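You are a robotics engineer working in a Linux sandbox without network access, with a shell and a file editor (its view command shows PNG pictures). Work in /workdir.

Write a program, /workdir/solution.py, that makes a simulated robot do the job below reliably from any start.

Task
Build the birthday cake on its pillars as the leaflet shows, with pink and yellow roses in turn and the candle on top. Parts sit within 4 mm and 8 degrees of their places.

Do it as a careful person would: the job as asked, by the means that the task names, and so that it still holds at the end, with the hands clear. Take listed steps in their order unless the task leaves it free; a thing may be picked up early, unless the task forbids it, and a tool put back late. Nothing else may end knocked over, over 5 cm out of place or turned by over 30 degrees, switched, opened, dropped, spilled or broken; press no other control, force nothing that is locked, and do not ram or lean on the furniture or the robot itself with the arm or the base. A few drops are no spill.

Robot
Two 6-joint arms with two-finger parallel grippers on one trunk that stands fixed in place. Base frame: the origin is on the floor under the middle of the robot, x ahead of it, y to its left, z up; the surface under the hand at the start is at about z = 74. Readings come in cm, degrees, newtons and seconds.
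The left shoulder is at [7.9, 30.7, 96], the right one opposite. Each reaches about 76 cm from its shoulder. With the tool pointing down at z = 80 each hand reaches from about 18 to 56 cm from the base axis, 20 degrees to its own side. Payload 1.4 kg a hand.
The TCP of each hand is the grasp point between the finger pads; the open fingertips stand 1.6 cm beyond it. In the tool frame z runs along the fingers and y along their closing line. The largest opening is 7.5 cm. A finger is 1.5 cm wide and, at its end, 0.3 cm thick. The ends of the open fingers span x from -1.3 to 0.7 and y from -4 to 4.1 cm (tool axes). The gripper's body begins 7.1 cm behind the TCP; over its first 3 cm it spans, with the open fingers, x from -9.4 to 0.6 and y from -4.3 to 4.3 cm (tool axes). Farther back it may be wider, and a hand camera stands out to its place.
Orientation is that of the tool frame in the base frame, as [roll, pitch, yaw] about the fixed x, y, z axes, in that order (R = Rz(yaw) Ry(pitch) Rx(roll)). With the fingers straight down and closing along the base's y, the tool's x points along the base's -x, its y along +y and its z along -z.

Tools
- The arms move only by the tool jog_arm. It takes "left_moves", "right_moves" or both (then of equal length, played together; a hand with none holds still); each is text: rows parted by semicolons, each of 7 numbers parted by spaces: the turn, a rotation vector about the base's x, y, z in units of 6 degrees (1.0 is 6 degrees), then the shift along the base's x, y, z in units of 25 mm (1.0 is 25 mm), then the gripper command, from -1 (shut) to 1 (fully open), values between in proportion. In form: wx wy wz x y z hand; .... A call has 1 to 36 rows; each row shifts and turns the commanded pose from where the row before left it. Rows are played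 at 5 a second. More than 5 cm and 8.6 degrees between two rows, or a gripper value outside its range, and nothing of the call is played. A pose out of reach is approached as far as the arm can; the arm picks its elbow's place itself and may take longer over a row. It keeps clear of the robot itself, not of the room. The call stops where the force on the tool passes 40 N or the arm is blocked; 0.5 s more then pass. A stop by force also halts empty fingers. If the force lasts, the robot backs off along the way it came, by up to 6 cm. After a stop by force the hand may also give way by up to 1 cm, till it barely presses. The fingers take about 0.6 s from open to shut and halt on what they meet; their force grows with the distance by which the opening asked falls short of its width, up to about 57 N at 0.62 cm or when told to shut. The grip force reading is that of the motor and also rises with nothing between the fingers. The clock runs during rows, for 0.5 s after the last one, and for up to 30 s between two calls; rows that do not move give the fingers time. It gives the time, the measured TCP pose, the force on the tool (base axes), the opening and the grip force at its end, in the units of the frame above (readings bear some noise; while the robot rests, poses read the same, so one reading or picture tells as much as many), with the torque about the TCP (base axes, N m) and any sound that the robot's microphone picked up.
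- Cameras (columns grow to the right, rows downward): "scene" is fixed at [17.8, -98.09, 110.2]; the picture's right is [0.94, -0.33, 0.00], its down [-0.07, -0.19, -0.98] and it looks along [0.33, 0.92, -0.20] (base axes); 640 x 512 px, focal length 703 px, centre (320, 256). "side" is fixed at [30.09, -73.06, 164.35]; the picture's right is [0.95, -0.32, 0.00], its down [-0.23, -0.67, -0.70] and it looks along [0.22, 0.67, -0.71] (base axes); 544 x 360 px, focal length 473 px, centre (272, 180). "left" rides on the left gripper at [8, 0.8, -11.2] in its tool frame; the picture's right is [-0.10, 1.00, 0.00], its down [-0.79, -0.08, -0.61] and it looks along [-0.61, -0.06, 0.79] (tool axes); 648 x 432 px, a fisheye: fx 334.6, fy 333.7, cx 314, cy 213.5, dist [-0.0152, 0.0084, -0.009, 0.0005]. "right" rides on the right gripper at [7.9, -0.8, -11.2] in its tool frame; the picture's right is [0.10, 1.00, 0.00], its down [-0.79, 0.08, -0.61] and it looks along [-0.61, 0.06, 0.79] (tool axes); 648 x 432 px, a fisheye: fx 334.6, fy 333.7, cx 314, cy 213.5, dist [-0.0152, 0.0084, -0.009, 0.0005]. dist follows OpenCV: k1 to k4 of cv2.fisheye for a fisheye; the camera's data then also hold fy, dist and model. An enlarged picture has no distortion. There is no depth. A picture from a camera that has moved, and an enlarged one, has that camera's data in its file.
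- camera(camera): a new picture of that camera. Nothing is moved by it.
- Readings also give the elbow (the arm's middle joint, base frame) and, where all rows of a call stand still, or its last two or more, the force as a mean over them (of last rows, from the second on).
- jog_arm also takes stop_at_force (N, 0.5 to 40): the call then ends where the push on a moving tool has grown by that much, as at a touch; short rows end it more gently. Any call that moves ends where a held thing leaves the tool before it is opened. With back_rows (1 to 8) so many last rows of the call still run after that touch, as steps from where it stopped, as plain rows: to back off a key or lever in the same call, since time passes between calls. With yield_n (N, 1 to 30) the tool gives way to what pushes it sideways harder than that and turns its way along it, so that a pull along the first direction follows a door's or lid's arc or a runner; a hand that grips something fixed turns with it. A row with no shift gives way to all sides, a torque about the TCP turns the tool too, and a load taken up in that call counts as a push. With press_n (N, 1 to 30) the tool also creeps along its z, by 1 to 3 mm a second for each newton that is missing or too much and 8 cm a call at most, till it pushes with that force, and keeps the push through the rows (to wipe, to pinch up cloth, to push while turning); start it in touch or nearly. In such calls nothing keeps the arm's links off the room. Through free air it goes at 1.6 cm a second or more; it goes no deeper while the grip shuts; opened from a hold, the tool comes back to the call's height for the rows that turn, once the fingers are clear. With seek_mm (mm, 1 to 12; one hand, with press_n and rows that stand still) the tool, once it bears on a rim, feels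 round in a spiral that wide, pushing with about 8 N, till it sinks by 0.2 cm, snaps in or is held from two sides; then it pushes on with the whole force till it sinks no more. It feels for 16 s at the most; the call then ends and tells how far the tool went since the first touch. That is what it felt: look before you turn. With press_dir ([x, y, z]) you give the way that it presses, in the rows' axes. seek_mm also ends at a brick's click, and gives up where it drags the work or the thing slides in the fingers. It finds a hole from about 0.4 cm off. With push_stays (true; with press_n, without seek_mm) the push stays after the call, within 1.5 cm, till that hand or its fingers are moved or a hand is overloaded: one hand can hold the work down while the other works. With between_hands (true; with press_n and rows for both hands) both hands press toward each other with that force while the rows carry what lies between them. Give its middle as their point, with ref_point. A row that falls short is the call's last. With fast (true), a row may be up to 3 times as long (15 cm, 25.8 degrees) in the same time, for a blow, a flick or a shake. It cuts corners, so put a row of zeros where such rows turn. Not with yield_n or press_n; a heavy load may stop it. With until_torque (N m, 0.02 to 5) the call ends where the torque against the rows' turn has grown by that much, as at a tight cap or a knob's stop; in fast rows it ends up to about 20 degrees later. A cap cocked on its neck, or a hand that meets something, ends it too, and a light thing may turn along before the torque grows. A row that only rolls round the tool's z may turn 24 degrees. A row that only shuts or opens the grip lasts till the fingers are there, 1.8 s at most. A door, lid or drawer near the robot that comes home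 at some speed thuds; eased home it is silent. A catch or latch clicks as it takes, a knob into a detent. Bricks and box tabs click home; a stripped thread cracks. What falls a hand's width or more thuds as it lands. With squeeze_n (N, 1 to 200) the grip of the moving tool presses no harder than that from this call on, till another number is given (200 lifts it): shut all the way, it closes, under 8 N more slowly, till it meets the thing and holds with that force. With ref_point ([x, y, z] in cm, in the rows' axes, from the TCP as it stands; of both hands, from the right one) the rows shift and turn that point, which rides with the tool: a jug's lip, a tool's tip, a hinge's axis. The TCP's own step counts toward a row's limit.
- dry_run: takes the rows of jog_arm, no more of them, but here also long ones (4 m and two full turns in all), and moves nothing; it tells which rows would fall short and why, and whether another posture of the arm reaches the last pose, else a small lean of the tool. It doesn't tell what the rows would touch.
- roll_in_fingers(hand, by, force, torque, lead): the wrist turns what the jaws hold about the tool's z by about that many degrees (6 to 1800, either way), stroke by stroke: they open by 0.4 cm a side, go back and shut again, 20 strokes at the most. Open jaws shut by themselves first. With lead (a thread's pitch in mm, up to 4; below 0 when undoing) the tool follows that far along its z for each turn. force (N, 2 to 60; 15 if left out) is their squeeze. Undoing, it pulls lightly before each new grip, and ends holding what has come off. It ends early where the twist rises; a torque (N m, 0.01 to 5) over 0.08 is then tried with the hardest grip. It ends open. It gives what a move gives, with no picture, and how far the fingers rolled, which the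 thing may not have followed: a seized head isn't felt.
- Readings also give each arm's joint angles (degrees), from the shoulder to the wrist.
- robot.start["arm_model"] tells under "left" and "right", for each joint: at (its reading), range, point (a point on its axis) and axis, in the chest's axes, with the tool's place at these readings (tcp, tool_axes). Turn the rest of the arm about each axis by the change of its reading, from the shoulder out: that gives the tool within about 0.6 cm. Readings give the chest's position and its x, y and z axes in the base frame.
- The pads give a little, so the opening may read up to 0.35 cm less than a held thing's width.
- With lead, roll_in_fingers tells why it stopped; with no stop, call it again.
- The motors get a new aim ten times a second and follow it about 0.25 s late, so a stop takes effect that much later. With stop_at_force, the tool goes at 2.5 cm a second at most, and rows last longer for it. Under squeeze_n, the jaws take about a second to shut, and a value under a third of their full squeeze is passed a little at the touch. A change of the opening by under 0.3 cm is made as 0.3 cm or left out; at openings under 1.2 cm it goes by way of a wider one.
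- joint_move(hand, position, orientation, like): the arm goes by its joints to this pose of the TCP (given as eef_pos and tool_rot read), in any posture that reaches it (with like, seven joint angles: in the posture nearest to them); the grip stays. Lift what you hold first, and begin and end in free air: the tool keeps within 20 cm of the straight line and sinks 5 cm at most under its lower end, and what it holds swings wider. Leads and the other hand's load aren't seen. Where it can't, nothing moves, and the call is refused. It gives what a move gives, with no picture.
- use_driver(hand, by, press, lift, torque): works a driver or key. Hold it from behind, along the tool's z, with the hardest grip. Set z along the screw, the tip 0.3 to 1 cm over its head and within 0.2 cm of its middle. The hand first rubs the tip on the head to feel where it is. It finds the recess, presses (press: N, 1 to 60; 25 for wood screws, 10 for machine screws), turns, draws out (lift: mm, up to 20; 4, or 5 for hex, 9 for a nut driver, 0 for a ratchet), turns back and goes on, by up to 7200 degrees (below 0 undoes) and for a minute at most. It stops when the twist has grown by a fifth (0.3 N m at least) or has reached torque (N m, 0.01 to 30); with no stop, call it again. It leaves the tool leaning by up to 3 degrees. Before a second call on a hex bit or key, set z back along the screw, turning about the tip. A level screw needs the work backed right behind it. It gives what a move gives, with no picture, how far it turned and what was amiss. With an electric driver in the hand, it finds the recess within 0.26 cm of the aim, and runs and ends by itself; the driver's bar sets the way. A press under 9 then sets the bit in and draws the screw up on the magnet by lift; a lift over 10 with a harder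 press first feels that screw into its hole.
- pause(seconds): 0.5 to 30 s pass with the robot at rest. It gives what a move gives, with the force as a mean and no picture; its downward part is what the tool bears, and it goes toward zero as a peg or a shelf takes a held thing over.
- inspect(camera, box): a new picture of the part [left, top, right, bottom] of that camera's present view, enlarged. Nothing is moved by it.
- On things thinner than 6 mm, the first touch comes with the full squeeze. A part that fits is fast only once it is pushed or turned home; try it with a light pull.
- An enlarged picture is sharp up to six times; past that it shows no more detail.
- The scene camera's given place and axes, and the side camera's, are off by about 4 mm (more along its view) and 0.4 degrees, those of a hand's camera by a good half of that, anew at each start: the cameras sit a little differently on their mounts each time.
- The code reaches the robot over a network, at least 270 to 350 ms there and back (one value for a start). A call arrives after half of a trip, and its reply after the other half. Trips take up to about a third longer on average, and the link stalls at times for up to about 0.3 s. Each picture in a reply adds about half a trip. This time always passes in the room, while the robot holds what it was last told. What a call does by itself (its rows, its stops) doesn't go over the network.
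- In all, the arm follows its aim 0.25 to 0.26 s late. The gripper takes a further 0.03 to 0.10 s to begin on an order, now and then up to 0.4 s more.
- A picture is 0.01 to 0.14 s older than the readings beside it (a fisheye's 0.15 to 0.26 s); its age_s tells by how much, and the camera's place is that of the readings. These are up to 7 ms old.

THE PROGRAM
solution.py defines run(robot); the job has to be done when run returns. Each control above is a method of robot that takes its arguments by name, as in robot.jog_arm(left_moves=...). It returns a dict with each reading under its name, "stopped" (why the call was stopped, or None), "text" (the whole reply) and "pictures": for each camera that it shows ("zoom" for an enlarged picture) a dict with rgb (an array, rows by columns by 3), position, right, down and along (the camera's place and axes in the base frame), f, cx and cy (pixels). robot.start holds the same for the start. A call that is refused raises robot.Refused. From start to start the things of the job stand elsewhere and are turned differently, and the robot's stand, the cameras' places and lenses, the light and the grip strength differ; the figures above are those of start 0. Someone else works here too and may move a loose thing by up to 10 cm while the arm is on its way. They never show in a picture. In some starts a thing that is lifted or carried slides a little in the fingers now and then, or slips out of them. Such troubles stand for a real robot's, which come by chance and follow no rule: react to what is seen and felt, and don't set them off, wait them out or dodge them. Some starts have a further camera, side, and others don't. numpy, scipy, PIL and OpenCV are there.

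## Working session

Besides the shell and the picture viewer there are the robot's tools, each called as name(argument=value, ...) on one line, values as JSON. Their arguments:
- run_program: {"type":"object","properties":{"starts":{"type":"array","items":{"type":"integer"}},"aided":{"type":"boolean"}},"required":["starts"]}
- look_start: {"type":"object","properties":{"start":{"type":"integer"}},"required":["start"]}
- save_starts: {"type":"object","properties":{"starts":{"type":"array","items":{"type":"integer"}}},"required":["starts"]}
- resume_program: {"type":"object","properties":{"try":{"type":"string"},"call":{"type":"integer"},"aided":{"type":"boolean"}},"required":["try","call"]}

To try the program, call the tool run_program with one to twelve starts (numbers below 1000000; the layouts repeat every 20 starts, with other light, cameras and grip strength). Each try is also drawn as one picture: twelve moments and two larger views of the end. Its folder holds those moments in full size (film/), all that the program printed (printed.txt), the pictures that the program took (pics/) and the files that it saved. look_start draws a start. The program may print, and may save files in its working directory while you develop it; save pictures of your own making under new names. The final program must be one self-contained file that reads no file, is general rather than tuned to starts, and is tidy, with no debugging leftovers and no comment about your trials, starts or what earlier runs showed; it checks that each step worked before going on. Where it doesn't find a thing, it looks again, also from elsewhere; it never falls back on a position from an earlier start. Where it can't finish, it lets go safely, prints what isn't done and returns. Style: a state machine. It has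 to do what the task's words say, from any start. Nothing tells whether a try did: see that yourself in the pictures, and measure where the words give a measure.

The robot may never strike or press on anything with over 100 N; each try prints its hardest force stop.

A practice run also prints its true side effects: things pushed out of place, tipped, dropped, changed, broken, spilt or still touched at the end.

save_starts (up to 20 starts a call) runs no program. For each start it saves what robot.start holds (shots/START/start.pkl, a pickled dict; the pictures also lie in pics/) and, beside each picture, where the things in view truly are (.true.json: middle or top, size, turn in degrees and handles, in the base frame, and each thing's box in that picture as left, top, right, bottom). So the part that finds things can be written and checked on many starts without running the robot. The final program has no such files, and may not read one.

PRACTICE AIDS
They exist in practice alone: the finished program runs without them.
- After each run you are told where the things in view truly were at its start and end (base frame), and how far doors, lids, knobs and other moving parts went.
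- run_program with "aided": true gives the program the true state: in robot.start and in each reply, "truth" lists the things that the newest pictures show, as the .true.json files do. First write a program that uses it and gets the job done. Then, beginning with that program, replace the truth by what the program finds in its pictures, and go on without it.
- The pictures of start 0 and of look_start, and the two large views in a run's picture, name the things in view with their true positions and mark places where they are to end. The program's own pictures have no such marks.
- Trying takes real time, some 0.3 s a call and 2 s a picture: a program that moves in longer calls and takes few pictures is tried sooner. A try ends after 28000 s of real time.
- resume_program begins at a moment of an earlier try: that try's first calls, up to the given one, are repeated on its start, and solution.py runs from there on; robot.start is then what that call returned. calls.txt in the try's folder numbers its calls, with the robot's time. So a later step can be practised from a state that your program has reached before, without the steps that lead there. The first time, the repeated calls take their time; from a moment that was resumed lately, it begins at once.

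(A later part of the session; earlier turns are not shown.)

```bash
cd /workdir && ls && wc -l src/*.py && cat src/30_arms.py src/35_scene.py
```

```text
__pycache__
pics
runs
shots
solution.py
src
start0
tools
  283 src/10_geometry.py
  295 src/20_vision.py
  168 src/30_arms.py
  220 src/35_scene.py
  349 src/40_task.py
  110 src/90_dev.py
 1425 total


# ---------------------------------------------------------------- cameras and arms

class Trouble(Exception):
    """Something did not work out."""


def camera_pose(picture):
    axes = np.array([picture["right"], picture["down"], picture["along"]]).T
    return pose(picture["position"], Rotation.from_matrix(axes).as_matrix())


class Camera(Frame):
    def __init__(self, robot, name, hand=None):
        super().__init__(parent=hand)
        self.robot, self.name = robot, name
        self.T = camera_pose(robot.start["pictures"][name])
        self.first = View(robot.start["pictures"][name], self)

    def wide(self):
        return View(self.robot.camera(camera=self.name)["pictures"][self.name], self)

    def close(self, point, radius):
        """An enlarged view of what lies within about radius of the point."""
        size = self.first.size
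        half = np.clip(radius * self.first.f / norm(point - self.position), size[0] / 12, size[1] / 2 - 1)
        middle = np.clip(self.first.project(point), half / 2, size - half / 2)
        box = np.r_[np.maximum(middle - half, 0), np.minimum(middle + half, size)]
        return View(self.robot.inspect(camera=self.name, box=[int(v) for v in box])["pictures"]["zoom"], self)


def tool_axes(bearing, tilt):
    """The tool with level closing line, its fingers tilted out of the vertical toward the bearing."""
    return yawed(bearing) @ turn((0, -np.radians(tilt), 0)) @ np.diag([-1.0, 1.0, -1.0])


def tool_bearing(T):
    return heading(np.cross(T[:3, 1], UP))


class Arm:
    """One arm. hand is where its tool truly is: the reading, corrected by what the last look found."""

    JOINTS = [0, 1, 3, 4, 5, 6]
    STRAIGHTEST_ELBOW = 20.0

    def __init__(self, robot, name):
        self.robot, self.name = robot, name
        self.side = 1 if name == "left" else -1
        self.hand = Body(name + " hand", [])
        self.shift_error, self.turn_error = np.zeros(3), np.eye(3)
        self.opening, self.width = FULL_OPENING, -1.0
        self.take_readings(robot.start)
        self.camera = Camera(robot, name, self.hand)
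        model = robot.start["arm_model"][name]
        chest = pose(robot.start["chest position"], np.array(robot.start["chest axes"]).T)
        self.zero, self.limits, points, axes = (np.array(model[key], float)[self.JOINTS]
                                                for key in ("at", "range", "point", "axis"))
        self.limits[2, 0] = self.STRAIGHTEST_ELBOW
        self.joint_points, self.joint_axes = carried(chest, points), axes @ chest[:3, :3].T
        self.zero_tool = chest @ pose(model["tcp"], np.array(model["tool_axes"]).T)

    def take_readings(self, reply):
        def value(key):
            return np.array(reply[f"{self.name}_{key}"], float)

        self.reading = pose(value("eef_pos"), Rotation.from_euler("xyz", value("tool_rot"), degrees=True).as_matrix())
        self.force = value("contact_force")
        if abs(value("gripper_width") - self.width) > 0.05:
            self.hand.solids = gripper_solids(value("gripper_width"))
        self.width = float(value("gripper_width"))
        self.hand.T = pose(self.reading[:3, 3] + self.shift_error, self.reading[:3, :3] @ self.turn_error)

    def learn_error(self):
        self.shift_error = self.hand.position - self.reading[:3, 3]
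        self.turn_error = self.reading[:3, :3].T @ self.hand.T[:3, :3]

    def jog(self, shift=(0, 0, 0), pace=2.5, spin=(0, 0, 0), rest=1, **options):
        """Shifts the hand in a straight line, pace cm a row, while turning it by spin (degrees)."""
        count = int(np.clip(np.ceil(max(norm(shift) / pace, norm(spin) / 5)), 1, 36 - rest))
        steps = [np.r_[np.divide(spin, 6), np.divide(shift, 2.5)] / count] * count + [np.zeros(6)] * rest
        grip = 2 * self.opening / FULL_OPENING - 1
        rows = "; ".join(" ".join(f"{v:.5f}" for v in (*step, grip)) for step in steps)
        reply = self.robot.jog_arm(**{self.name + "_moves": rows}, **options)
        self.take_readings(reply)
        if reply["stopped"]:
            raise Trouble(f"the {self.name} arm stopped: {reply['stopped']}")

    def go(self, goal, pace=2.5, **options):
        """Sends the hand to a true pose. It gets a second try, as the first may only take a push off the joints."""
        for _ in range(2):
            spin = np.degrees(turn_vector(goal[:3, :3] @ self.hand.T[:3, :3].T))
            self.jog(goal[:3, 3] - self.hand.position, pace, spin, **options)
            if norm(self.force) > 10:
                raise Trouble(f"the {self.name} hand met something")
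            if norm(goal[:3, 3] - self.hand.position) < 0.8:
                return
        raise Trouble(f"the {self.name} hand did not get to its place")

    def steer(self, goal, within=0.07):
        """Moves a short way to a true pose, and works off what the joints' friction leaves of it."""
        self.go(goal, 0.5)
        for gain in (0.6, 0.4, 0.3, 0.5, 0.3, 0.5):
            miss = goal[:3, 3] - self.hand.position
            if norm(miss * (1, 1, 0.5)) < within or self.bears_down():
                return
            self.jog(gain * miss, rest=0)

    def bears_down(self):
        return self.force[2] > 4

    def open(self, opening):
        self.opening = min(opening, FULL_OPENING)
        self.jog()

    def shut(self, squeeze):
        self.opening = 0.0
        self.jog(rest=3, squeeze_n=squeeze)

    def bearing_to(self, point):
        return heading(point - self.joint_points[0])

    def strain(self, goals):
        """For each tool pose, a cost that grows toward the joints' limits and is infinite out of reach."""
        angles = np.tile([20.0, 40, 75, 25, 90, 0], (len(goals), 1))
        for _ in range(25):
            R, p, axes, points = np.eye(3)[None], np.zeros((len(goals), 3)), [], []
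            for point, axis, angle in zip(self.joint_points, self.joint_axes, np.radians(angles - self.zero).T):
                points.append(R @ point + p)
                R = R @ turn(angle[:, None] * axis)
                axes.append(R @ axis)
                p = points[-1] - R @ point
            tcp = R @ self.zero_tool[:3, 3] + p
            miss = np.c_[goals[:, :3, 3] - self.shift_error - tcp, 20 * turn_vector(
                goals[:, :3, :3] @ np.swapaxes(R @ self.zero_tool[:3, :3] @ self.turn_error, 1, 2))]
            J = np.stack([np.c_[np.cross(a, tcp - q), 20 * a] for a, q in zip(axes, points)], 1)
            step = np.linalg.solve(J @ np.swapaxes(J, 1, 2) + np.eye(6), J @ miss[..., None])[..., 0]
            angles = np.clip(angles + np.clip(np.degrees(step), -20, 20), *self.limits.T)
        room = np.minimum(angles - self.limits[:, 0], self.limits[:, 1] - angles)
        cost = 3 * np.exp(-room / (5, 5, 9, 5, 5, 5)).sum(1)
        return np.where(norm(miss, axis=1) < 0.1, cost, np.inf)


def gaps(points, bodies):
    """For sets of points (K x N x 3), each set's distance from each body, up to 3 cm (K x bodies)."""
    found = np.full((len(points), len(bodies)), 3.0)
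    sets = np.repeat(np.arange(len(points)), points.shape[1])
    points = points.reshape(-1, 3)
    for column, body in zip(found.T, bodies):
        corners = carried(body.T, np.vstack([solid.points for solid in body.solids]))
        near = np.flatnonzero(np.all((points > corners.min(0) - 3) & (points < corners.max(0) + 3), 1))
        local = carried(inverse(body.T), points[near])
        for solid in body.solids:
            close = norm(local - solid.centre, axis=1) < solid.radius + 3
            if solid.radius > 0.5 and close.any():
                np.minimum.at(column, sets[near[close]], solid.distance(local[close]))
    return found


def placed_at(poses, points):
    return points @ np.swapaxes(poses[:, :3, :3], 1, 2) + poses[:, None, :3, 3]


def crowding(poses, points, bodies):
    """For each pose of some points, a cost that grows as they near the bodies, and steeply once they touch."""
    gap = gaps(placed_at(poses, points), bodies)
    return np.sum(np.exp(-np.maximum(gap, 0) / 0.4) + 0.1 * (3 - gap) / 3 + 10 * np.maximum(-gap, 0), 1)


# ---------------------------------------------------------------- the kit, and where it is

# width: where it is gripped. tip: the fingertips' height over its foot, and how far they reach past its axis.
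# symmetry: the turn (degrees) after which it fits again, 0 if round. holders: its places on the board.
# peg: how deep it stands in them.
Kind = namedtuple("Kind", "solids width tip squeeze symmetry holders peg")
KINDS = {
    "top tier": Kind(tier_solids(), 5.6, (1.7, 0.3), 4, 0, [], 0.0),
    "plate": Kind(plate_solids(), 1.2, (0.8, 0.3), 25, 90, [PLATE_STAND], 0.0),
    "pillar": Kind(pillar_solids(), 1.6, (7.1, 0.5), 20, 0, PILLAR_SLOTS, 3.0),
    "pink rose": Kind(rose_solids("rose"), 2.3, (1.95, -0.2), 10, 0, ROSE_SLOTS, 1.6),
    "yellow rose": Kind(rose_solids("yellow"), 2.3, (1.95, -0.2), 10, 0, ROSE_SLOTS, 1.6),
    "candle": Kind(candle_solids(), 1.2, (2.8, 0.4), 10, 0, [CANDLE_SLOT], 1.4),
}
SEEN = 0.5


class Part(Body):
    def __init__(self, name):
        super().__init__(name, KINDS[name].solids)
        self.kind = KINDS[name]
        self.points = np.vstack([solid.points for solid in self.solids if solid.radius > 0.5])
        self.height = self.points[:, 2].max()
        self.waist = (self.kind.tip[0] + 0.8) * UP


class Step:
    """One part's place: on which body, where its foot goes in that body's frame, and how far it sinks in."""

    def __init__(self, name, base, foot, sinks):
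        self.name, self.base, self.foot, self.sinks = name, base, foot, sinks
        self.part = None


def leaflet_steps():
    """The cake's frame faces away from the robot, as in the leaflet's view from above."""
    far_first = sorted(PILLAR_HOLES, key=lambda at: -round(at[0], 2))
    return ([Step("pillar", "cake", (*at, -6.0), 6.0) for at in far_first]
            + [Step("pink rose", "cake", (*at, -1.6), 1.6) for at in ROSE_HOLES[0::2]]
            + [Step("yellow rose", "cake", (*at, -1.6), 1.6) for at in ROSE_HOLES[5::-2]]
            + [Step("plate", "cake", (0, 0, 4.5), 0.8), Step("top tier", "plate", (0, 0, 0.4), 2.7),
               Step("candle", "top tier", (0, 0, 3.1), 1.4)])


def standing(body, cm, degrees=0.0):
    """The freedom of a thing that stands on something: it may slide and turn."""
    return Free(body, (cm, cm, 0.02), (0, 0, degrees))


class Scene:
    """What is where, as far as the cameras have shown."""

    def __init__(self, robot):
        self.arms = [Arm(robot, "left"), Arm(robot, "right")]
        self.fixed = [Camera(robot, name) for name in ("scene", "side") if name in robot.start["pictures"]]
        self.board, self.cake = Body("board", board_solids()), Body("cake", cake_solids())
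        self.things = []

    @property
    def world(self):
        return self.things + [arm.hand for arm in self.arms]

    def named(self, name):
        return [thing for thing in self.things if thing.name == name]

    def resting(self):
        return [thing for thing in self.things if not any(thing.rides_on(arm.hand) for arm in self.arms)]

    def on_board(self, point):
        return self.board.T @ pose(point)

    def base(self, step):
        if not self.named(step.base):
            raise Trouble(f"the {step.base} is not seen")
        return self.named(step.base)[0]

    def seat(self, step):
        return pose(carried(self.base(step).T, step.foot), self.cake.T[:3, :3])

    def fit(self, views, body, free):
        search(views, [body], self.world, free)
        refine(views, [body], self.world, [free])
        share, count = support(views, [body], self.world)
        return share * min(count / 15, 1)

    def fit_best(self, views, body, poses, freedom):
        """Fits the body from each of the poses and leaves it in the best. Returns the share of it that is seen."""
        results = [(0.0, body.T)]
        for T in poses:
            body.T = T
            results.append((self.fit(views, body, freedom()), body.T))
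        share, body.T = max(results, key=lambda result: result[0])
        return share

    def follow(self, views, body, freedom):
        """Fits the body close to where it was, unless it is clearly better seen farther off.

        Returns the share of it that is seen, and whether it has moved.
        """
        start, results = body.local, []
        for scale, handicap in ((1, 0.0), (5, 0.06), (15, 0.1)):
            body.local = start
            share = self.fit(views, body, freedom(scale))
            results.append((share - handicap, scale, body.local))
            if share > 0.9:
                break
        share, scale, local = max(results, key=lambda result: result[0])
        body.local = local if share > SEEN else start
        return share, scale > 1

    def locate_hand(self, arm, views, landmarks=None):
        """Finds where the hand truly is, from the resting things in its camera's views."""
        landmarks = landmarks or self.resting()
        guess, results = arm.hand.T, []
        for cm, degrees in ((0.3, 1.0), (0.6, 3.0), (1.2, 5.0)):
            arm.hand.T = guess
            free = Free(arm.hand, cm, degrees)
            search(views[:1], landmarks, self.world, free)
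            refine(views, landmarks, self.world, [free])
            results.append((support(views, landmarks, self.world)[0], arm.hand.T))
            if results[-1][0] > 0.75:
                break
        share, arm.hand.T = max(results, key=lambda result: result[0])
        if share < 0.35:
            arm.hand.T = guess
            raise Trouble(f"the {arm.name} camera does not show what it should")
        arm.learn_error()

    def look(self, arm, point=None, radius=None):
        """Takes a wide view with the hand's camera, and a close one of a point; locates the hand by them."""
        views = [arm.camera.wide()] + ([] if point is None else [arm.camera.close(point, radius)])
        self.locate_hand(arm, views)
        return views

    def look_round(self):
        """Takes a wide view with every camera, and places the cameras by the board."""
        views = [camera.wide() for camera in self.fixed + [arm.camera for arm in self.arms]]
        if not self.things:
            self.calibrate(views)
        for arm, view in zip(self.arms, views[-2:]):
            self.locate_hand(arm, [view], [self.board])
        return views

    def find_board(self, view):
        """Seeks the board around the bluest patch of the table within the arms' reach."""
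        spots = grid(35, 60, 1.0) + (50, 0, TABLE + BOARD_THICKNESS)
        pixels = view.project(spots)
        warmth = np.where(view.shows(pixels), view.colours(pixels[:, None], 1.5)[:, 0, 1:].sum(1), 10)
        blue = spots[warmth < np.percentile(warmth, 2) + 0.12]
        poses = [pose(blue.mean(0), yawed(yaw)) for yaw in range(0, 360, 6)]
        likely = sweep([view], self.board, [], poses, grid(12, 12, 1.5), 6)
        return self.fit_best([view], self.board, likely, lambda: Free(self.board, (1.5, 1.5, 0.7), (0.3, 0.3, 3))) > SEEN

    def calibrate(self, views):
        """Finds the board, and how the cameras sit on their mounts: the hands' by the fingers, the others by the board."""
        if not any(self.find_board(view) for view in views):
            raise Trouble("the board is not seen")
        self.board.T = self.cake.T = pose(self.board.position, yawed(heading(self.board.T[:3, 0])))
        self.things = [self.board]
        for arm, view in zip(self.arms, views[-2:]):
            fingers = Body("fingers", finger_face_solids(arm.opening), parent=arm.hand)
            mount = Free(arm.camera, 0.25, 0.2)
            search([arm.camera.first, view], [fingers], [], mount)
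            refine([arm.camera.first, view], [fingers], [], [mount])
        frees = [Free(camera, 0.6, 0.5) for camera in self.fixed] + [Free(arm.hand, 0.5, 3) for arm in self.arms]
        for view, free in zip(views, frees):
            search([view], [self.board], self.world, free)
        refine(views, [self.board], self.world, frees + [Free(self.board, 2, (0, 0, 3))])

    def missing(self, views):
        """The loose things that the views should show, but do not."""
        loose = [thing for thing in self.things[1:] if thing.parent is None]
        seen = [(thing, *support(views, [thing], self.world)) for thing in loose]
        return [thing for thing, share, count in seen if count > 25 and share < 0.35]

    def find_standing(self, views, body, heights, period):
        """Seeks an upright thing all over the board and around it, then its turn. Returns whether it is seen."""
        axes = yawed(heading(body.T[:3, 0]))
        poses = [pose(self.board.position + z * UP, axes) for z in heights]
        likely = sweep(views, body, self.world, poses, grid(24, 42, 1.0))
        if period:
            self.fit_best(views, body, likely, lambda: standing(body, 0.8))
            turned = [pose(body.position, yawed(yaw) @ axes) for yaw in np.arange(-period / 2, period / 2, 3)]
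            likely = sweep(views, body, [], turned, np.zeros((1, 3)), 3)
        return self.fit_best(views, body, likely, lambda: standing(body, 0.6, 3 * bool(period))) > SEEN

    def find_cake(self, views):
        known = self.cake in self.things
        if known and self.follow(views, self.cake, lambda scale: standing(self.cake, 0.08 * scale, 0.5 * scale))[0] > 0.65:
            return
        if not self.find_standing(views, self.cake, [CAKE_HEIGHT], 180):
            raise Trouble("the cake is not seen")
        if not known:
            self.things.append(self.cake)

    def find_part(self, views, name):
        """Seeks one more part of this name: in its holders, or standing free. Returns whether it is found."""
        part = Part(name)
        kind = part.kind
        if kind.peg:
            places = [self.on_board(holder - kind.peg * UP) for holder in kind.holders]
            vacant = [T for T in places if all(norm(T[:3, 3] - thing.position) > 1 for thing in self.things)]
            found = any(self.fit_best(views, part, [T], lambda: standing(part, 0.08)) > SEEN for T in vacant)
        else:
            heights = [holder[2] for holder in kind.holders] + [0, -BOARD_THICKNESS]
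            found = self.find_standing(views, part, heights, kind.symmetry)
        if found:
            self.things.append(part)
        return found

    def take_stock(self, views, wanted):
        """Forgets the parts that are no longer where they were, and seeks those of the wanted that are lacking."""
        self.find_cake(views)
        for thing in self.missing(views):
            self.things.remove(thing)
        for name in KINDS:
            while len(self.named(name)) < wanted.count(name) and self.find_part(views, name):
                pass
```

```bash
cd /workdir && cat src/40_task.py src/90_dev.py
```

```text
# ---------------------------------------------------------------- the job

class Job:
    """The state machine: each state is a method that returns the next state, and any trouble leads to recover."""

    # Where the left hand looks over the table from, the right one opposite: place, inward bearing, tilt.
    LOOKOUTS = [((35, 26, TABLE + 25), 20, 20), ((42, 38, TABLE + 24), 50, 30), ((34, 16, TABLE + 27), -5, 25)]
    TILTS = (35, 40, 45, 50)
    MOST_TROUBLES = 8
    MOST_COST = 8

    def __init__(self, robot):
        self.robot, self.scene, self.steps = robot, Scene(robot), leaflet_steps()
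        self.step = self.part = self.arm = None
        self.grasp = self.gripped = self.bearing = None
        self.surveys = self.troubles = self.jams = 0

    def run(self):
        state = self.survey
        while state is not None:
            try:
                state = state()
            except (Trouble, self.robot.Refused) as trouble:
                print(f"{state.__name__}: {trouble}")
                self.troubles += 1
                state = self.recover if self.troubles < self.MOST_TROUBLES + 3 else self.report

    # ------------------------------------------------------------ planning

    @property
    def watcher(self):
        return next(arm for arm in self.scene.arms if arm is not self.arm)

    @property
    def holding(self):
        return self.part is not None and self.part.rides_on(self.arm.hand)

    @property
    def seat(self):
        return self.scene.seat(self.step)

    def obstacles(self, part=None):
        return [thing for thing in self.scene.resting() if thing is not part]

    def cost(self, arm, part, hands, foot):
        """How awkward each of the hand's poses is for holding the part with its foot there, and rising from there."""
        obstacles = self.obstacles(part)
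        tops = [thing.position[2] + thing.height for thing in obstacles
                if isinstance(thing, Part) and norm((thing.position - foot)[:2]) < 8]
        raised = np.array([shifted(hand, (max(tops + [foot[2] + 3]) + 2 - foot[2]) * UP) for hand in hands])
        aside = wrapped(np.array([tool_bearing(hand) for hand in hands]) - arm.bearing_to(foot))
        points = gripper_points(min(part.kind.width + 0.7, FULL_OPENING))
        return arm.strain(hands) + 0.5 * arm.strain(raised) + crowding(hands, points, obstacles) + 0.1 * (aside / 45) ** 2

    def plan(self, part, arm):
        """The cheapest way for the arm to take the part to the seat: its cost, and the hand in the part's frame."""
        kind, seat = part.kind, self.seat
        asides = np.arange(-70, 71, 5.0)

        def holds(T, bearings, tilt):
            upright = pose(T[:3, 3], swing(UP, T[:3, 2]))
            axes = [tool_axes(bearing, tilt) for bearing in bearings]
            tips = [kind.tip[0] * UP + kind.tip[1] * yawed(bearing)[:, 0] for bearing in bearings]
            hands = np.array([upright @ pose(tip - R @ FINGERTIP, R) for tip, R in zip(tips, axes)])
            return hands, self.cost(arm, part, hands, T[:3, 3])

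        options = []
        for tilt in self.TILTS:
            bearings = arm.bearing_to(part.position) + asides
            hands, cost = holds(part.T, bearings, tilt)
            natural = arm.bearing_to(seat[:3, 3])
            if kind.symmetry:
                owed = heading(seat[:3, 0]) - heading(part.T[:3, 0])
                cost = cost + holds(seat, natural + wrapped(bearings + owed - natural, kind.symmetry), tilt)[1]
            else:
                cost = cost + holds(seat, natural + asides, tilt)[1].min()
            options.append((cost.min() + 0.03 * (tilt - self.TILTS[0]), inverse(part.T) @ hands[cost.argmin()]))
        return min(options, key=lambda option: option[0])

    def hand_over_seat(self, bearing, height):
        """The hand's pose that holds the part upright at a height over its seat."""
        hand, part, seat = self.arm.hand.T, self.part.T, self.seat
        R = swing(part[:3, 2], UP)
        yaw = wrapped(bearing - tool_bearing(R @ hand[:3, :3]))
        if self.part.kind.symmetry:
            yaw += wrapped(heading(seat[:3, 0]) - heading(R @ part[:3, 0]) - yaw, self.part.kind.symmetry)
        return pose(seat[:3, 3] + height * UP, yawed(yaw) @ R @ part[:3, :3]) @ inverse(self.part.local)

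    def choose_bearing(self):
        """From where the hand best comes to the seat, with the part as it now lies in the fingers."""
        foot = self.seat[:3, 3]
        hands = np.array([self.hand_over_seat(self.arm.bearing_to(foot) + aside, 0) for aside in np.arange(-70, 71, 2.5)])
        cost = self.cost(self.arm, self.part, hands, foot)
        if cost.min() > self.MOST_COST:
            raise Trouble(f"the {self.part.name} cannot be brought to its place as it is held")
        return tool_bearing(hands[cost.argmin()])

    # ------------------------------------------------------------ moving and measuring

    def travel(self, arm, goal):
        """Goes up, across and down to the goal, no higher than is needed to clear everything."""
        start, points = arm.hand.T, gripper_points(max(arm.width, arm.opening))
        if self.holding and arm is self.arm:
            points = np.vstack([points, carried(self.part.local, self.part.points)])
        spin = turn_vector(goal[:3, :3] @ start[:3, :3].T)
        shares = np.linspace(0, 1, int(norm(goal[:3, 3] - start[:3, 3]) + 15 * norm(spin)) + 2)
        line = [pose(start[:3, 3] + s * (goal[:3, 3] - start[:3, 3]), turn(s * spin) @ start[:3, :3]) for s in shares]
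        lowest, highest = sorted((start[2, 3], goal[2, 3]))
        for floor in np.r_[lowest, np.arange(highest, highest + 25, 0.7)]:
            path = np.array([shifted(T, max(floor - T[2, 3], 0) * UP) for T in line])
            if np.all(gaps(placed_at(path, points), self.obstacles()) > 1.2):
                break
        corners = [T for T, end in ((path[0], start), (path[-1], goal)) if T[2, 3] > end[2, 3] + 0.3]
        for T in corners + [goal]:
            arm.go(T)

    def withdraw(self, lookout):
        """Takes both hands back to a lookout, the working one first."""
        (x, y, z), inward, tilt = lookout
        for arm in sorted(self.scene.arms, key=lambda arm: arm is not self.arm):
            self.travel(arm, pose((x, arm.side * y, z), tool_axes(-arm.side * inward, tilt)))

    def watch(self, target):
        """Takes the idle hand to where its camera sees a point on the cake well, from that arm's own side."""
        arm, cake = self.watcher, self.scene.cake.position
        height = max(target[2] - cake[2], 0)
        spots = target + grid(0.6, 0.6, 0.6) + 0.5 * UP
        goals, costs = [], []
        for azimuth, aside in itertools.product(range(90, 30, -5), (0, 10, 20)):
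            eye = cake - 30 * yawed(-arm.side * azimuth)[:, 0] + (16 + 0.5 * height) * UP
            axes = tool_axes(-arm.side * (azimuth - aside), 40 + 0.8 * height)
            goals.append(pose(eye - axes @ arm.camera.local[:3, 3], axes))
            hidden = np.mean(first_hits(eye, spots, self.obstacles())[0] < norm(spots - eye, axis=1) - 1.5)
            costs.append(2 * hidden + 0.02 * abs(azimuth - 70) + 0.01 * aside)
        goal = goals[np.argmin(costs + arm.strain(np.array(goals)))]
        if norm(goal - arm.hand.T) > 1:
            self.travel(arm, goal)
        if arm.opening < FULL_OPENING:
            arm.open(FULL_OPENING)

    def in_fingers(self, scale):
        """The freedom of the held part: it slides and pivots between the pads, but hardly across them."""
        part = self.part
        axis, across = part.T[:3, 2], self.arm.hand.T[:3, 1]
        return Free(part, (0.07 * scale, 0.04, 0.07 * scale), (0.5, 0.7 * scale, 0.7 * scale * bool(part.kind.symmetry)),
                    part.waist, np.array([np.cross(across, axis), across, axis]).T)

    def grips_part(self):
        """Whether the fingers stand as far apart as the part is wide, less what it and the pads give."""
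        return 0.85 * self.part.kind.width - 0.35 < self.arm.width < self.part.kind.width + 0.25

    def find_held(self, views):
        """Finds how the part lies in the fingers: as it was gripped, unless the views show that it has slid."""
        self.part.local = self.gripped
        share, slid = self.scene.follow(views, self.part, self.in_fingers)
        if share < SEEN:
            raise Trouble(f"the {self.part.name} is not seen in the fingers")
        if slid:
            self.gripped = self.part.local

    def measure(self):
        """Finds the held part and its seat together, in the views of both hands."""
        scene, target = self.scene, self.part.position + UP
        views = scene.look(self.arm, target, 7) + [self.watcher.camera.close(target, 9.5)]
        scene.locate_hand(self.watcher, views[2:])
        frees = [standing(scene.cake, 0.1, 0.5)] + [Free(arm.hand, 0.3, 1) for arm in scene.arms]
        if isinstance(scene.base(self.step), Part):
            frees.append(Free(scene.base(self.step), 0.1, 0.3))
        refine(views, scene.resting(), scene.world, frees)
        if support(views, [scene.base(self.step)], scene.world)[0] < SEEN:
            raise Trouble(f"the {self.step.base} is not where it was")
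        self.find_held(views[1:])
        refine(views, scene.things, scene.world, frees + [self.in_fingers(0.7)])
        for arm in scene.arms:
            arm.learn_error()
        return views

    # ------------------------------------------------------------ states

    def survey(self):
        """Looks over the whole table, from another lookout each time, and takes stock."""
        self.surveys += 1
        self.withdraw(self.LOOKOUTS[(self.surveys - 1) % len(self.LOOKOUTS)])
        views = self.scene.look_round()
        self.scene.take_stock(views, [step.name for step in self.steps])
        if not self.holding:
            return self.choose
        self.find_held(views + [self.arm.camera.close(self.part.position + 2 * UP, 7)])
        return self.carry

    def choose(self):
        """Takes the leaflet's next open step, and picks a part, an arm and a grasp for it."""
        scene = self.scene
        self.step = next((step for step in self.steps if step.part is None), None)
        if self.step is None:
            return self.finish
        spare = [part for part in scene.named(self.step.name) if part.parent is None]
        if not spare:
            raise Trouble(f"no {self.step.name} is seen")
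        seat, options = self.seat[:3, 3], []
        for part, arm in itertools.product(spare, scene.arms):
            if arm.side * (part.position - scene.cake.position)[1] > -8:
                cost, grasp = self.plan(part, arm)
                across = arm.side * (seat - scene.cake.position)[1] < -1
                if cost < self.MOST_COST:
                    options.append((cost + 0.2 * norm(part.position - seat) + 3 * across, part, arm, grasp))
        if not options:
            raise Trouble(f"no {self.step.name} can be reached")
        _, self.part, self.arm, self.grasp = min(options, key=lambda option: option[0])
        return self.approach

    def approach(self):
        """Brings the open fingers around the part, looking again from above it and from just short of it."""
        scene, arm, part = self.scene, self.arm, self.part
        self.watch(self.seat[:3, 3] + self.step.sinks * UP)
        arm.opening = min(part.kind.width + 2.4, FULL_OPENING)
        self.travel(arm, shifted(part.T @ self.grasp, (part.height - part.kind.tip[0] + 1.5) * UP))
        for height in (0.7, 0):
            views = scene.look(arm)
            share, _ = scene.follow(views, part, lambda scale: standing(part, 0.08 * scale, scale * bool(part.kind.symmetry)))
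            if share < SEEN:
                scene.things.remove(part)
                raise Trouble(f"the {part.name} is not where it was")
            for thing in scene.missing(views):
                scene.things.remove(thing)
                raise Trouble(f"the {thing.name} is not where it was")
            if height:
                arm.go(shifted(part.T @ self.grasp, height * UP), 0.8)
        arm.steer(part.T @ self.grasp, within=0.1)
        return self.grip

    def grip(self):
        """Shuts the fingers, lifts the part clear of its holder and finds how it lies in them."""
        arm, part = self.arm, self.part
        arm.shut(part.kind.squeeze)
        if not self.grips_part():
            raise Trouble(f"the fingers missed the {part.name}")
        part.attach(arm.hand)
        part.local[1, 3] -= carried(part.local, part.waist)[1]
        self.gripped, self.jams = part.local, 0
        arm.jog((part.kind.peg + 1.6) * UP, 0.8)
        self.find_held([arm.camera.close(part.position + 2 * UP, 6)])
        return self.carry

    def carry(self):
        """Takes the part to well above its seat."""
        self.bearing = self.choose_bearing()
        self.watch(self.seat[:3, 3] + self.step.sinks * UP)
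        self.travel(self.arm, self.hand_over_seat(self.bearing, self.step.sinks + 1.6))
        return self.align

    def align(self):
        """Steers the part until it hangs upright just over its seat. After jams, it tries a little to one side."""
        aside = 0.15 * (self.jams > 1) * yawed(137 * self.jams)[:, 0]
        for attempt in range(6):
            self.measure()
            off = norm((self.part.position - self.seat[:3, 3] - aside)[:2])
            settled = attempt and off < 0.2 and lean(self.part.T) < 1.2 + 0.3 * attempt
            if off > 0.07 or not settled:
                self.arm.steer(shifted(self.hand_over_seat(self.bearing, self.step.sinks + 0.4), aside))
            if settled:
                return self.insert
        raise Trouble(f"the {self.part.name} does not settle over its place")

    def insert(self):
        """Lowers the part in short moves. If it meets resistance on the way, lifts it again."""
        arm, seat, sinks = self.arm, self.seat[:3, 3], self.step.sinks
        aim = top = self.part.position[2] - seat[2]
        while True:
            height = self.part.position[2] - seat[2]
            if height < 0.12 or height - aim > 0.6 or arm.bears_down():
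                break
            entering = height > sinks - 0.5
            stride = min(height + 0.05, 0.35 if entering else 1.0)
            arm.jog(entering * np.clip(0.5 * (seat - self.part.position), -0.05, 0.05) * (1, 1, 0) - stride * UP, 0.25)
            aim -= stride
        if height < 0.35:
            return self.release
        self.jams += 1
        arm.jog((top + 0.3 - aim) * UP, 0.5)
        if self.jams % 4 == 0:
            raise Trouble(f"the {self.part.name} does not go in")
        return self.align

    def release(self):
        """Opens the fingers just enough, and draws them straight up."""
        arm, part = self.arm, self.part
        part.attach(None)
        part.T = pose(self.seat[:3, 3], swing(part.T[:3, 2], UP) @ part.T[:3, :3])
        arm.open(part.kind.width + 0.7)
        arm.jog((part.height - part.kind.tip[0] + 1.5) * UP, 0.8)
        return self.check

    def check(self):
        """Measures how the part sits, in the views of both hands."""
        scene, part = self.scene, self.part
        views = scene.look(self.arm) + [self.watcher.camera.close(carried(part.T, part.waist), 9.5)]
        scene.locate_hand(self.watcher, views[1:])
        degrees = np.array([1, 1, bool(part.kind.symmetry)])
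        share, _ = scene.follow(views, part, lambda scale: Free(part, 0.08 * scale, 0.8 * scale * degrees, part.waist))
        if share < SEEN:
            scene.things.remove(part)
            raise Trouble(f"the {part.name} is not seen in its place")
        if norm(part.position - self.seat[:3, 3]) > 0.35 or lean(part.T) > 6:
            raise Trouble(f"the {part.name} does not sit well")
        part.attach(scene.base(self.step))
        self.step.part, self.troubles = part, 0
        return self.choose

    def recover(self):
        """Gets the working hand free, with the part if it still holds it, for a fresh look."""
        arm = self.arm
        if arm is not None:
            arm.jog(rest=3)
            if self.holding and arm.width < 0.3:
                self.scene.things.remove(self.part)
                self.part = None
            if not self.holding and arm.opening == 0:
                arm.open(max(arm.width, KINDS[self.step.name].width) + 1)
        return self.survey if self.troubles < self.MOST_TROUBLES else self.give_up

    def give_up(self):
        """Lays a held part down on the bare table, in front of the board."""
        if self.holding:
            arm, part = self.arm, self.part
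            axes = tool_axes(0, 20)
            outermost = np.vstack([carried(part.local, part.points), FINGERTIP])
            spot = carried(self.scene.board.T, (-21, arm.side * 22, 0.3 - BOARD_THICKNESS))
            goal = pose(spot - (outermost @ axes[2]).min() * UP, axes)
            self.travel(arm, shifted(goal, 3 * UP))
            arm.steer(goal, within=0.2)
            part.attach(None)
            arm.open(FULL_OPENING)
        return self.finish

    def finish(self):
        """Takes the hands clear of the cake."""
        self.withdraw(self.LOOKOUTS[0])
        return self.report

    def report(self):
        undone = [step.name for step in self.steps if step.part is None]
        print("Not placed: " + ", ".join(undone) if undone else "The cake is built.")


def run(robot):
    Job(robot).run()


# ---- development hooks (never part of the final file)
import pickle, time, traceback, base64, zlib, io
_LOG = open("log.txt", "w"); _N = [0]; _TRUTH = []; _T = [0]; _CALL = [0]; _SAVED = {}
np.set_printoptions(suppress=True, linewidth=200, precision=2)
def log(*a): print(*a, file=_LOG, flush=True)
def overlay(view, bodies, world, k=1.0):
    im = cv2.resize(view.rgb.astype(np.uint8), None, fx=k, fy=k, interpolation=cv2.INTER_CUBIC)
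    o = Outline(view, bodies, world)
    if len(o):
        off, m = o.edges(8); ok = np.any((m > .2) & (np.abs(off) < 1.2 + 1.5 * o.slack[:, None]), 1)
        for p, g in zip(o.pixels, ok): cv2.circle(im, tuple(np.round(((p + .5) * k - .5) * 16).astype(int).tolist()), 16, (0, 255, 0) if g else (255, 0, 0), -1, cv2.LINE_AA, 4)
    return im[::-1, ::-1] if view.camera.parent is not None else im
class Spy:
    def __init__(s, r): s._r = r; s.start = r.start; s.Refused = r.Refused; s._f = open("replies.pkl", "wb"); s._keep("start", {}, r.start)
    def _keep(s, name, kw, o):
        o = dict(o); o["pictures"] = {k: dict(v, rgb=cv2.imencode(".jpg", v["rgb"], [cv2.IMWRITE_JPEG_QUALITY, 97, cv2.IMWRITE_JPEG_SAMPLING_FACTOR, 0x111111])[1]) for k, v in o.get("pictures", {}).items()}
        pickle.dump((name, kw, o), s._f); s._f.flush()
    def __getattr__(s, name):
        def f(**kw):
            _CALL[0] += 1
            o = getattr(s._r, name)(**kw)
            if o.get("truth"): _TRUTH[:] = o["truth"] + _TRUTH[:25]
            if name == "jog_arm": _TRUTH[:] = []
            _T[0] = o.get("time_s", _T[0])
            if name == "jog_arm":
                extra = [l for l in o["text"].split("\n") if not l.startswith(("left", "right", "chest", "time"))]
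                if extra: log("      !! text", extra)
            s._keep(name, kw, o)
            return o
        return f
class _Pick(pickle.Pickler):
    def persistent_id(s, o):
        if isinstance(o, Spy): return ("robot",)
        if isinstance(o, type) and globals().get(o.__name__) is o and o.__module__ == Spy.__module__: return ("class", o.__name__)
        if isinstance(o, View): return ("view", {k: v for k, v in o.picture.items() if k != "rgb"}, o.rgb.shape, o.camera)
        for k, kind in KINDS.items():
            if o is kind: return ("kind", k)
            if o is kind.solids: return ("solids", k)
        if isinstance(o, Solid): return ("none",)
        if isinstance(o, Exception): return ("none",)
def thaw(blob, robot):
    class U(pickle.Unpickler):
        def persistent_load(s, p):
            return {"robot": lambda: robot, "class": lambda: globals()[p[1]], "kind": lambda: KINDS[p[1]], "solids": lambda: KINDS[p[1]].solids, "none": lambda: None,
                    "view": lambda: View(dict(p[1], rgb=np.zeros(p[2], np.uint8)), p[3])}[p[0]]()
    name, job = U(io.BytesIO(zlib.decompress(blob))).load()
    job.scene.board.solids, job.scene.cake.solids = board_solids(), cake_solids()
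    for a in job.scene.arms: a.hand.solids = gripper_solids(a.width)
    return name, job
def freeze(job, name):
    b = io.BytesIO(); _Pick(b).dump((name, job)); _SAVED.setdefault(_CALL[0], zlib.compress(b.getvalue()))
    pickle.dump(_SAVED, open("states.pkl", "wb"))
def wrap(cls, name, after=None, before=None):
    old = getattr(cls, name)
    def new(self, *a, **k):
        if before: before(self, *a, **k)
        r = old(self, *a, **k)
        if after: after(self, r, *a, **k)
        return r
    new.__name__ = name
    setattr(cls, name, new)
def truth_of(part):
    mid = carried(part.T, getattr(part, "height", -7.2) / 2 * UP)
    c = [t for t in _TRUTH if part.name.split()[-1] == t["name"].split()[-1] and "centre" in t]
    if not c: return ""
    t = min(c, key=lambda t: norm(mid - t["centre"])); return f"est-true {mid - t['centre']} tilt {t['tilt']} yaw {t['yaw']}"
def snap(tag, views, scene):
    _N[0] += 1
    ims = [overlay(v, scene.things, scene.world) for v in views]; h = max(i.shape[0] for i in ims)
    cv2.imwrite(f"o{_N[0]:03d}.jpg", np.hstack([np.pad(i, ((0, h - i.shape[0]), (0, 0), (0, 0))) for i in ims])[..., ::-1], [cv2.IMWRITE_JPEG_QUALITY, 80]); return f"o{_N[0]:03d}"
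_jog = Arm.jog
def _jog2(s, shift=(0, 0, 0), *a, **k):
    p = s.hand.position
    try: _jog(s, shift, *a, **k)
    finally: log(f"      jog#{_CALL[0]} {s.name[0]} hand {s.hand.position} miss {s.hand.position - p - shift} F {s.force} w {s.width}")
Arm.jog = _jog2
wrap(Scene, "locate_hand", lambda s, r, arm, views, *a: log(f"    hand {arm.name[0]} err {arm.shift_error} {np.degrees(turn_vector(arm.turn_error))} sup %.2f %d" % support(views, s.resting(), s.world)))
_DEPTH = [0]
wrap(Scene, "follow", lambda s, r, views, body, free: log(f"    follow {body.name} {body.position} lean {lean(body.T):.1f} share {r[0]:.2f}", "MOVED" * r[1], truth_of(body), snap("fit", views, s)))
wrap(Scene, "take_stock", lambda s, r, views, *a: log("    stock", len(s.things), snap("fit", views, s)))
wrap(Job, "plan", lambda s, r, part, arm: log(f"    plan {part.name} {part.position} {arm.name} cost {r[0]:.2f} bearing {tool_bearing(part.T @ r[1]):.0f} tilt {180 - lean(r[1]):.0f}"))
def _fb(s, r, views, body, poses, fr):
    _DEPTH[0] -= 1; log(f"    best {body.name} {body.position} yaw {heading(body.T[:3, 0]):.1f} lean {lean(body.T):.1f} share {r:.2f}", truth_of(body))
wrap(Scene, "fit_best", _fb, lambda *a: _DEPTH.__setitem__(0, _DEPTH[0] + 1))
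def _meas(s, views):
    log(f"    measure off {s.part.position - s.seat[:3, 3]} lean {lean(s.part.T):.1f} yaw {heading(s.part.T[:3, 0]):.1f} local {s.part.local[:3, 3]} cake {s.scene.cake.position} {heading(s.scene.cake.T[:3, 0]):.1f}", ["%.2f/%d" % support([v], [s.part], s.scene.world) for v in views], truth_of(s.part), snap("measure", views, s.scene))
wrap(Job, "measure", _meas)
def _enter(s, n):
    freeze(s, n)
    log(f"{n.upper()} t={_T[0]} call={_CALL[0]} cpu={time.process_time():.0f}", *([s.step.name, np.round(s.step.foot, 1), s.arm.name, "bearing %.0f tilt %.0f" % (tool_bearing(s.arm.hand.T), 180 - lean(s.arm.hand.T))] if s.arm and s.step else []))
for _name in STATES:
    wrap(Job, _name, None, lambda s, n=_name: _enter(s, n))
_old_init = Trouble.__init__
def _ti(self, *a): _old_init(self, *a); log("!! TROUBLE", *a)
Trouble.__init__ = _ti
RESUME = None
def run(robot):
    if RESUME:
        name, job = thaw(base64.b64decode(RESUME), Spy(robot))
        def first():
            del job.survey
            return getattr(job, name)
        job.survey = first
    else: job = Job(Spy(robot))
    try: job.run()
    except Exception:
        log(traceback.format_exc()); print(traceback.format_exc()[-200:])
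        snap("crash", [c.wide() for c in job.scene.fixed[:1] + [a.camera for a in job.scene.arms]], job.scene)
```

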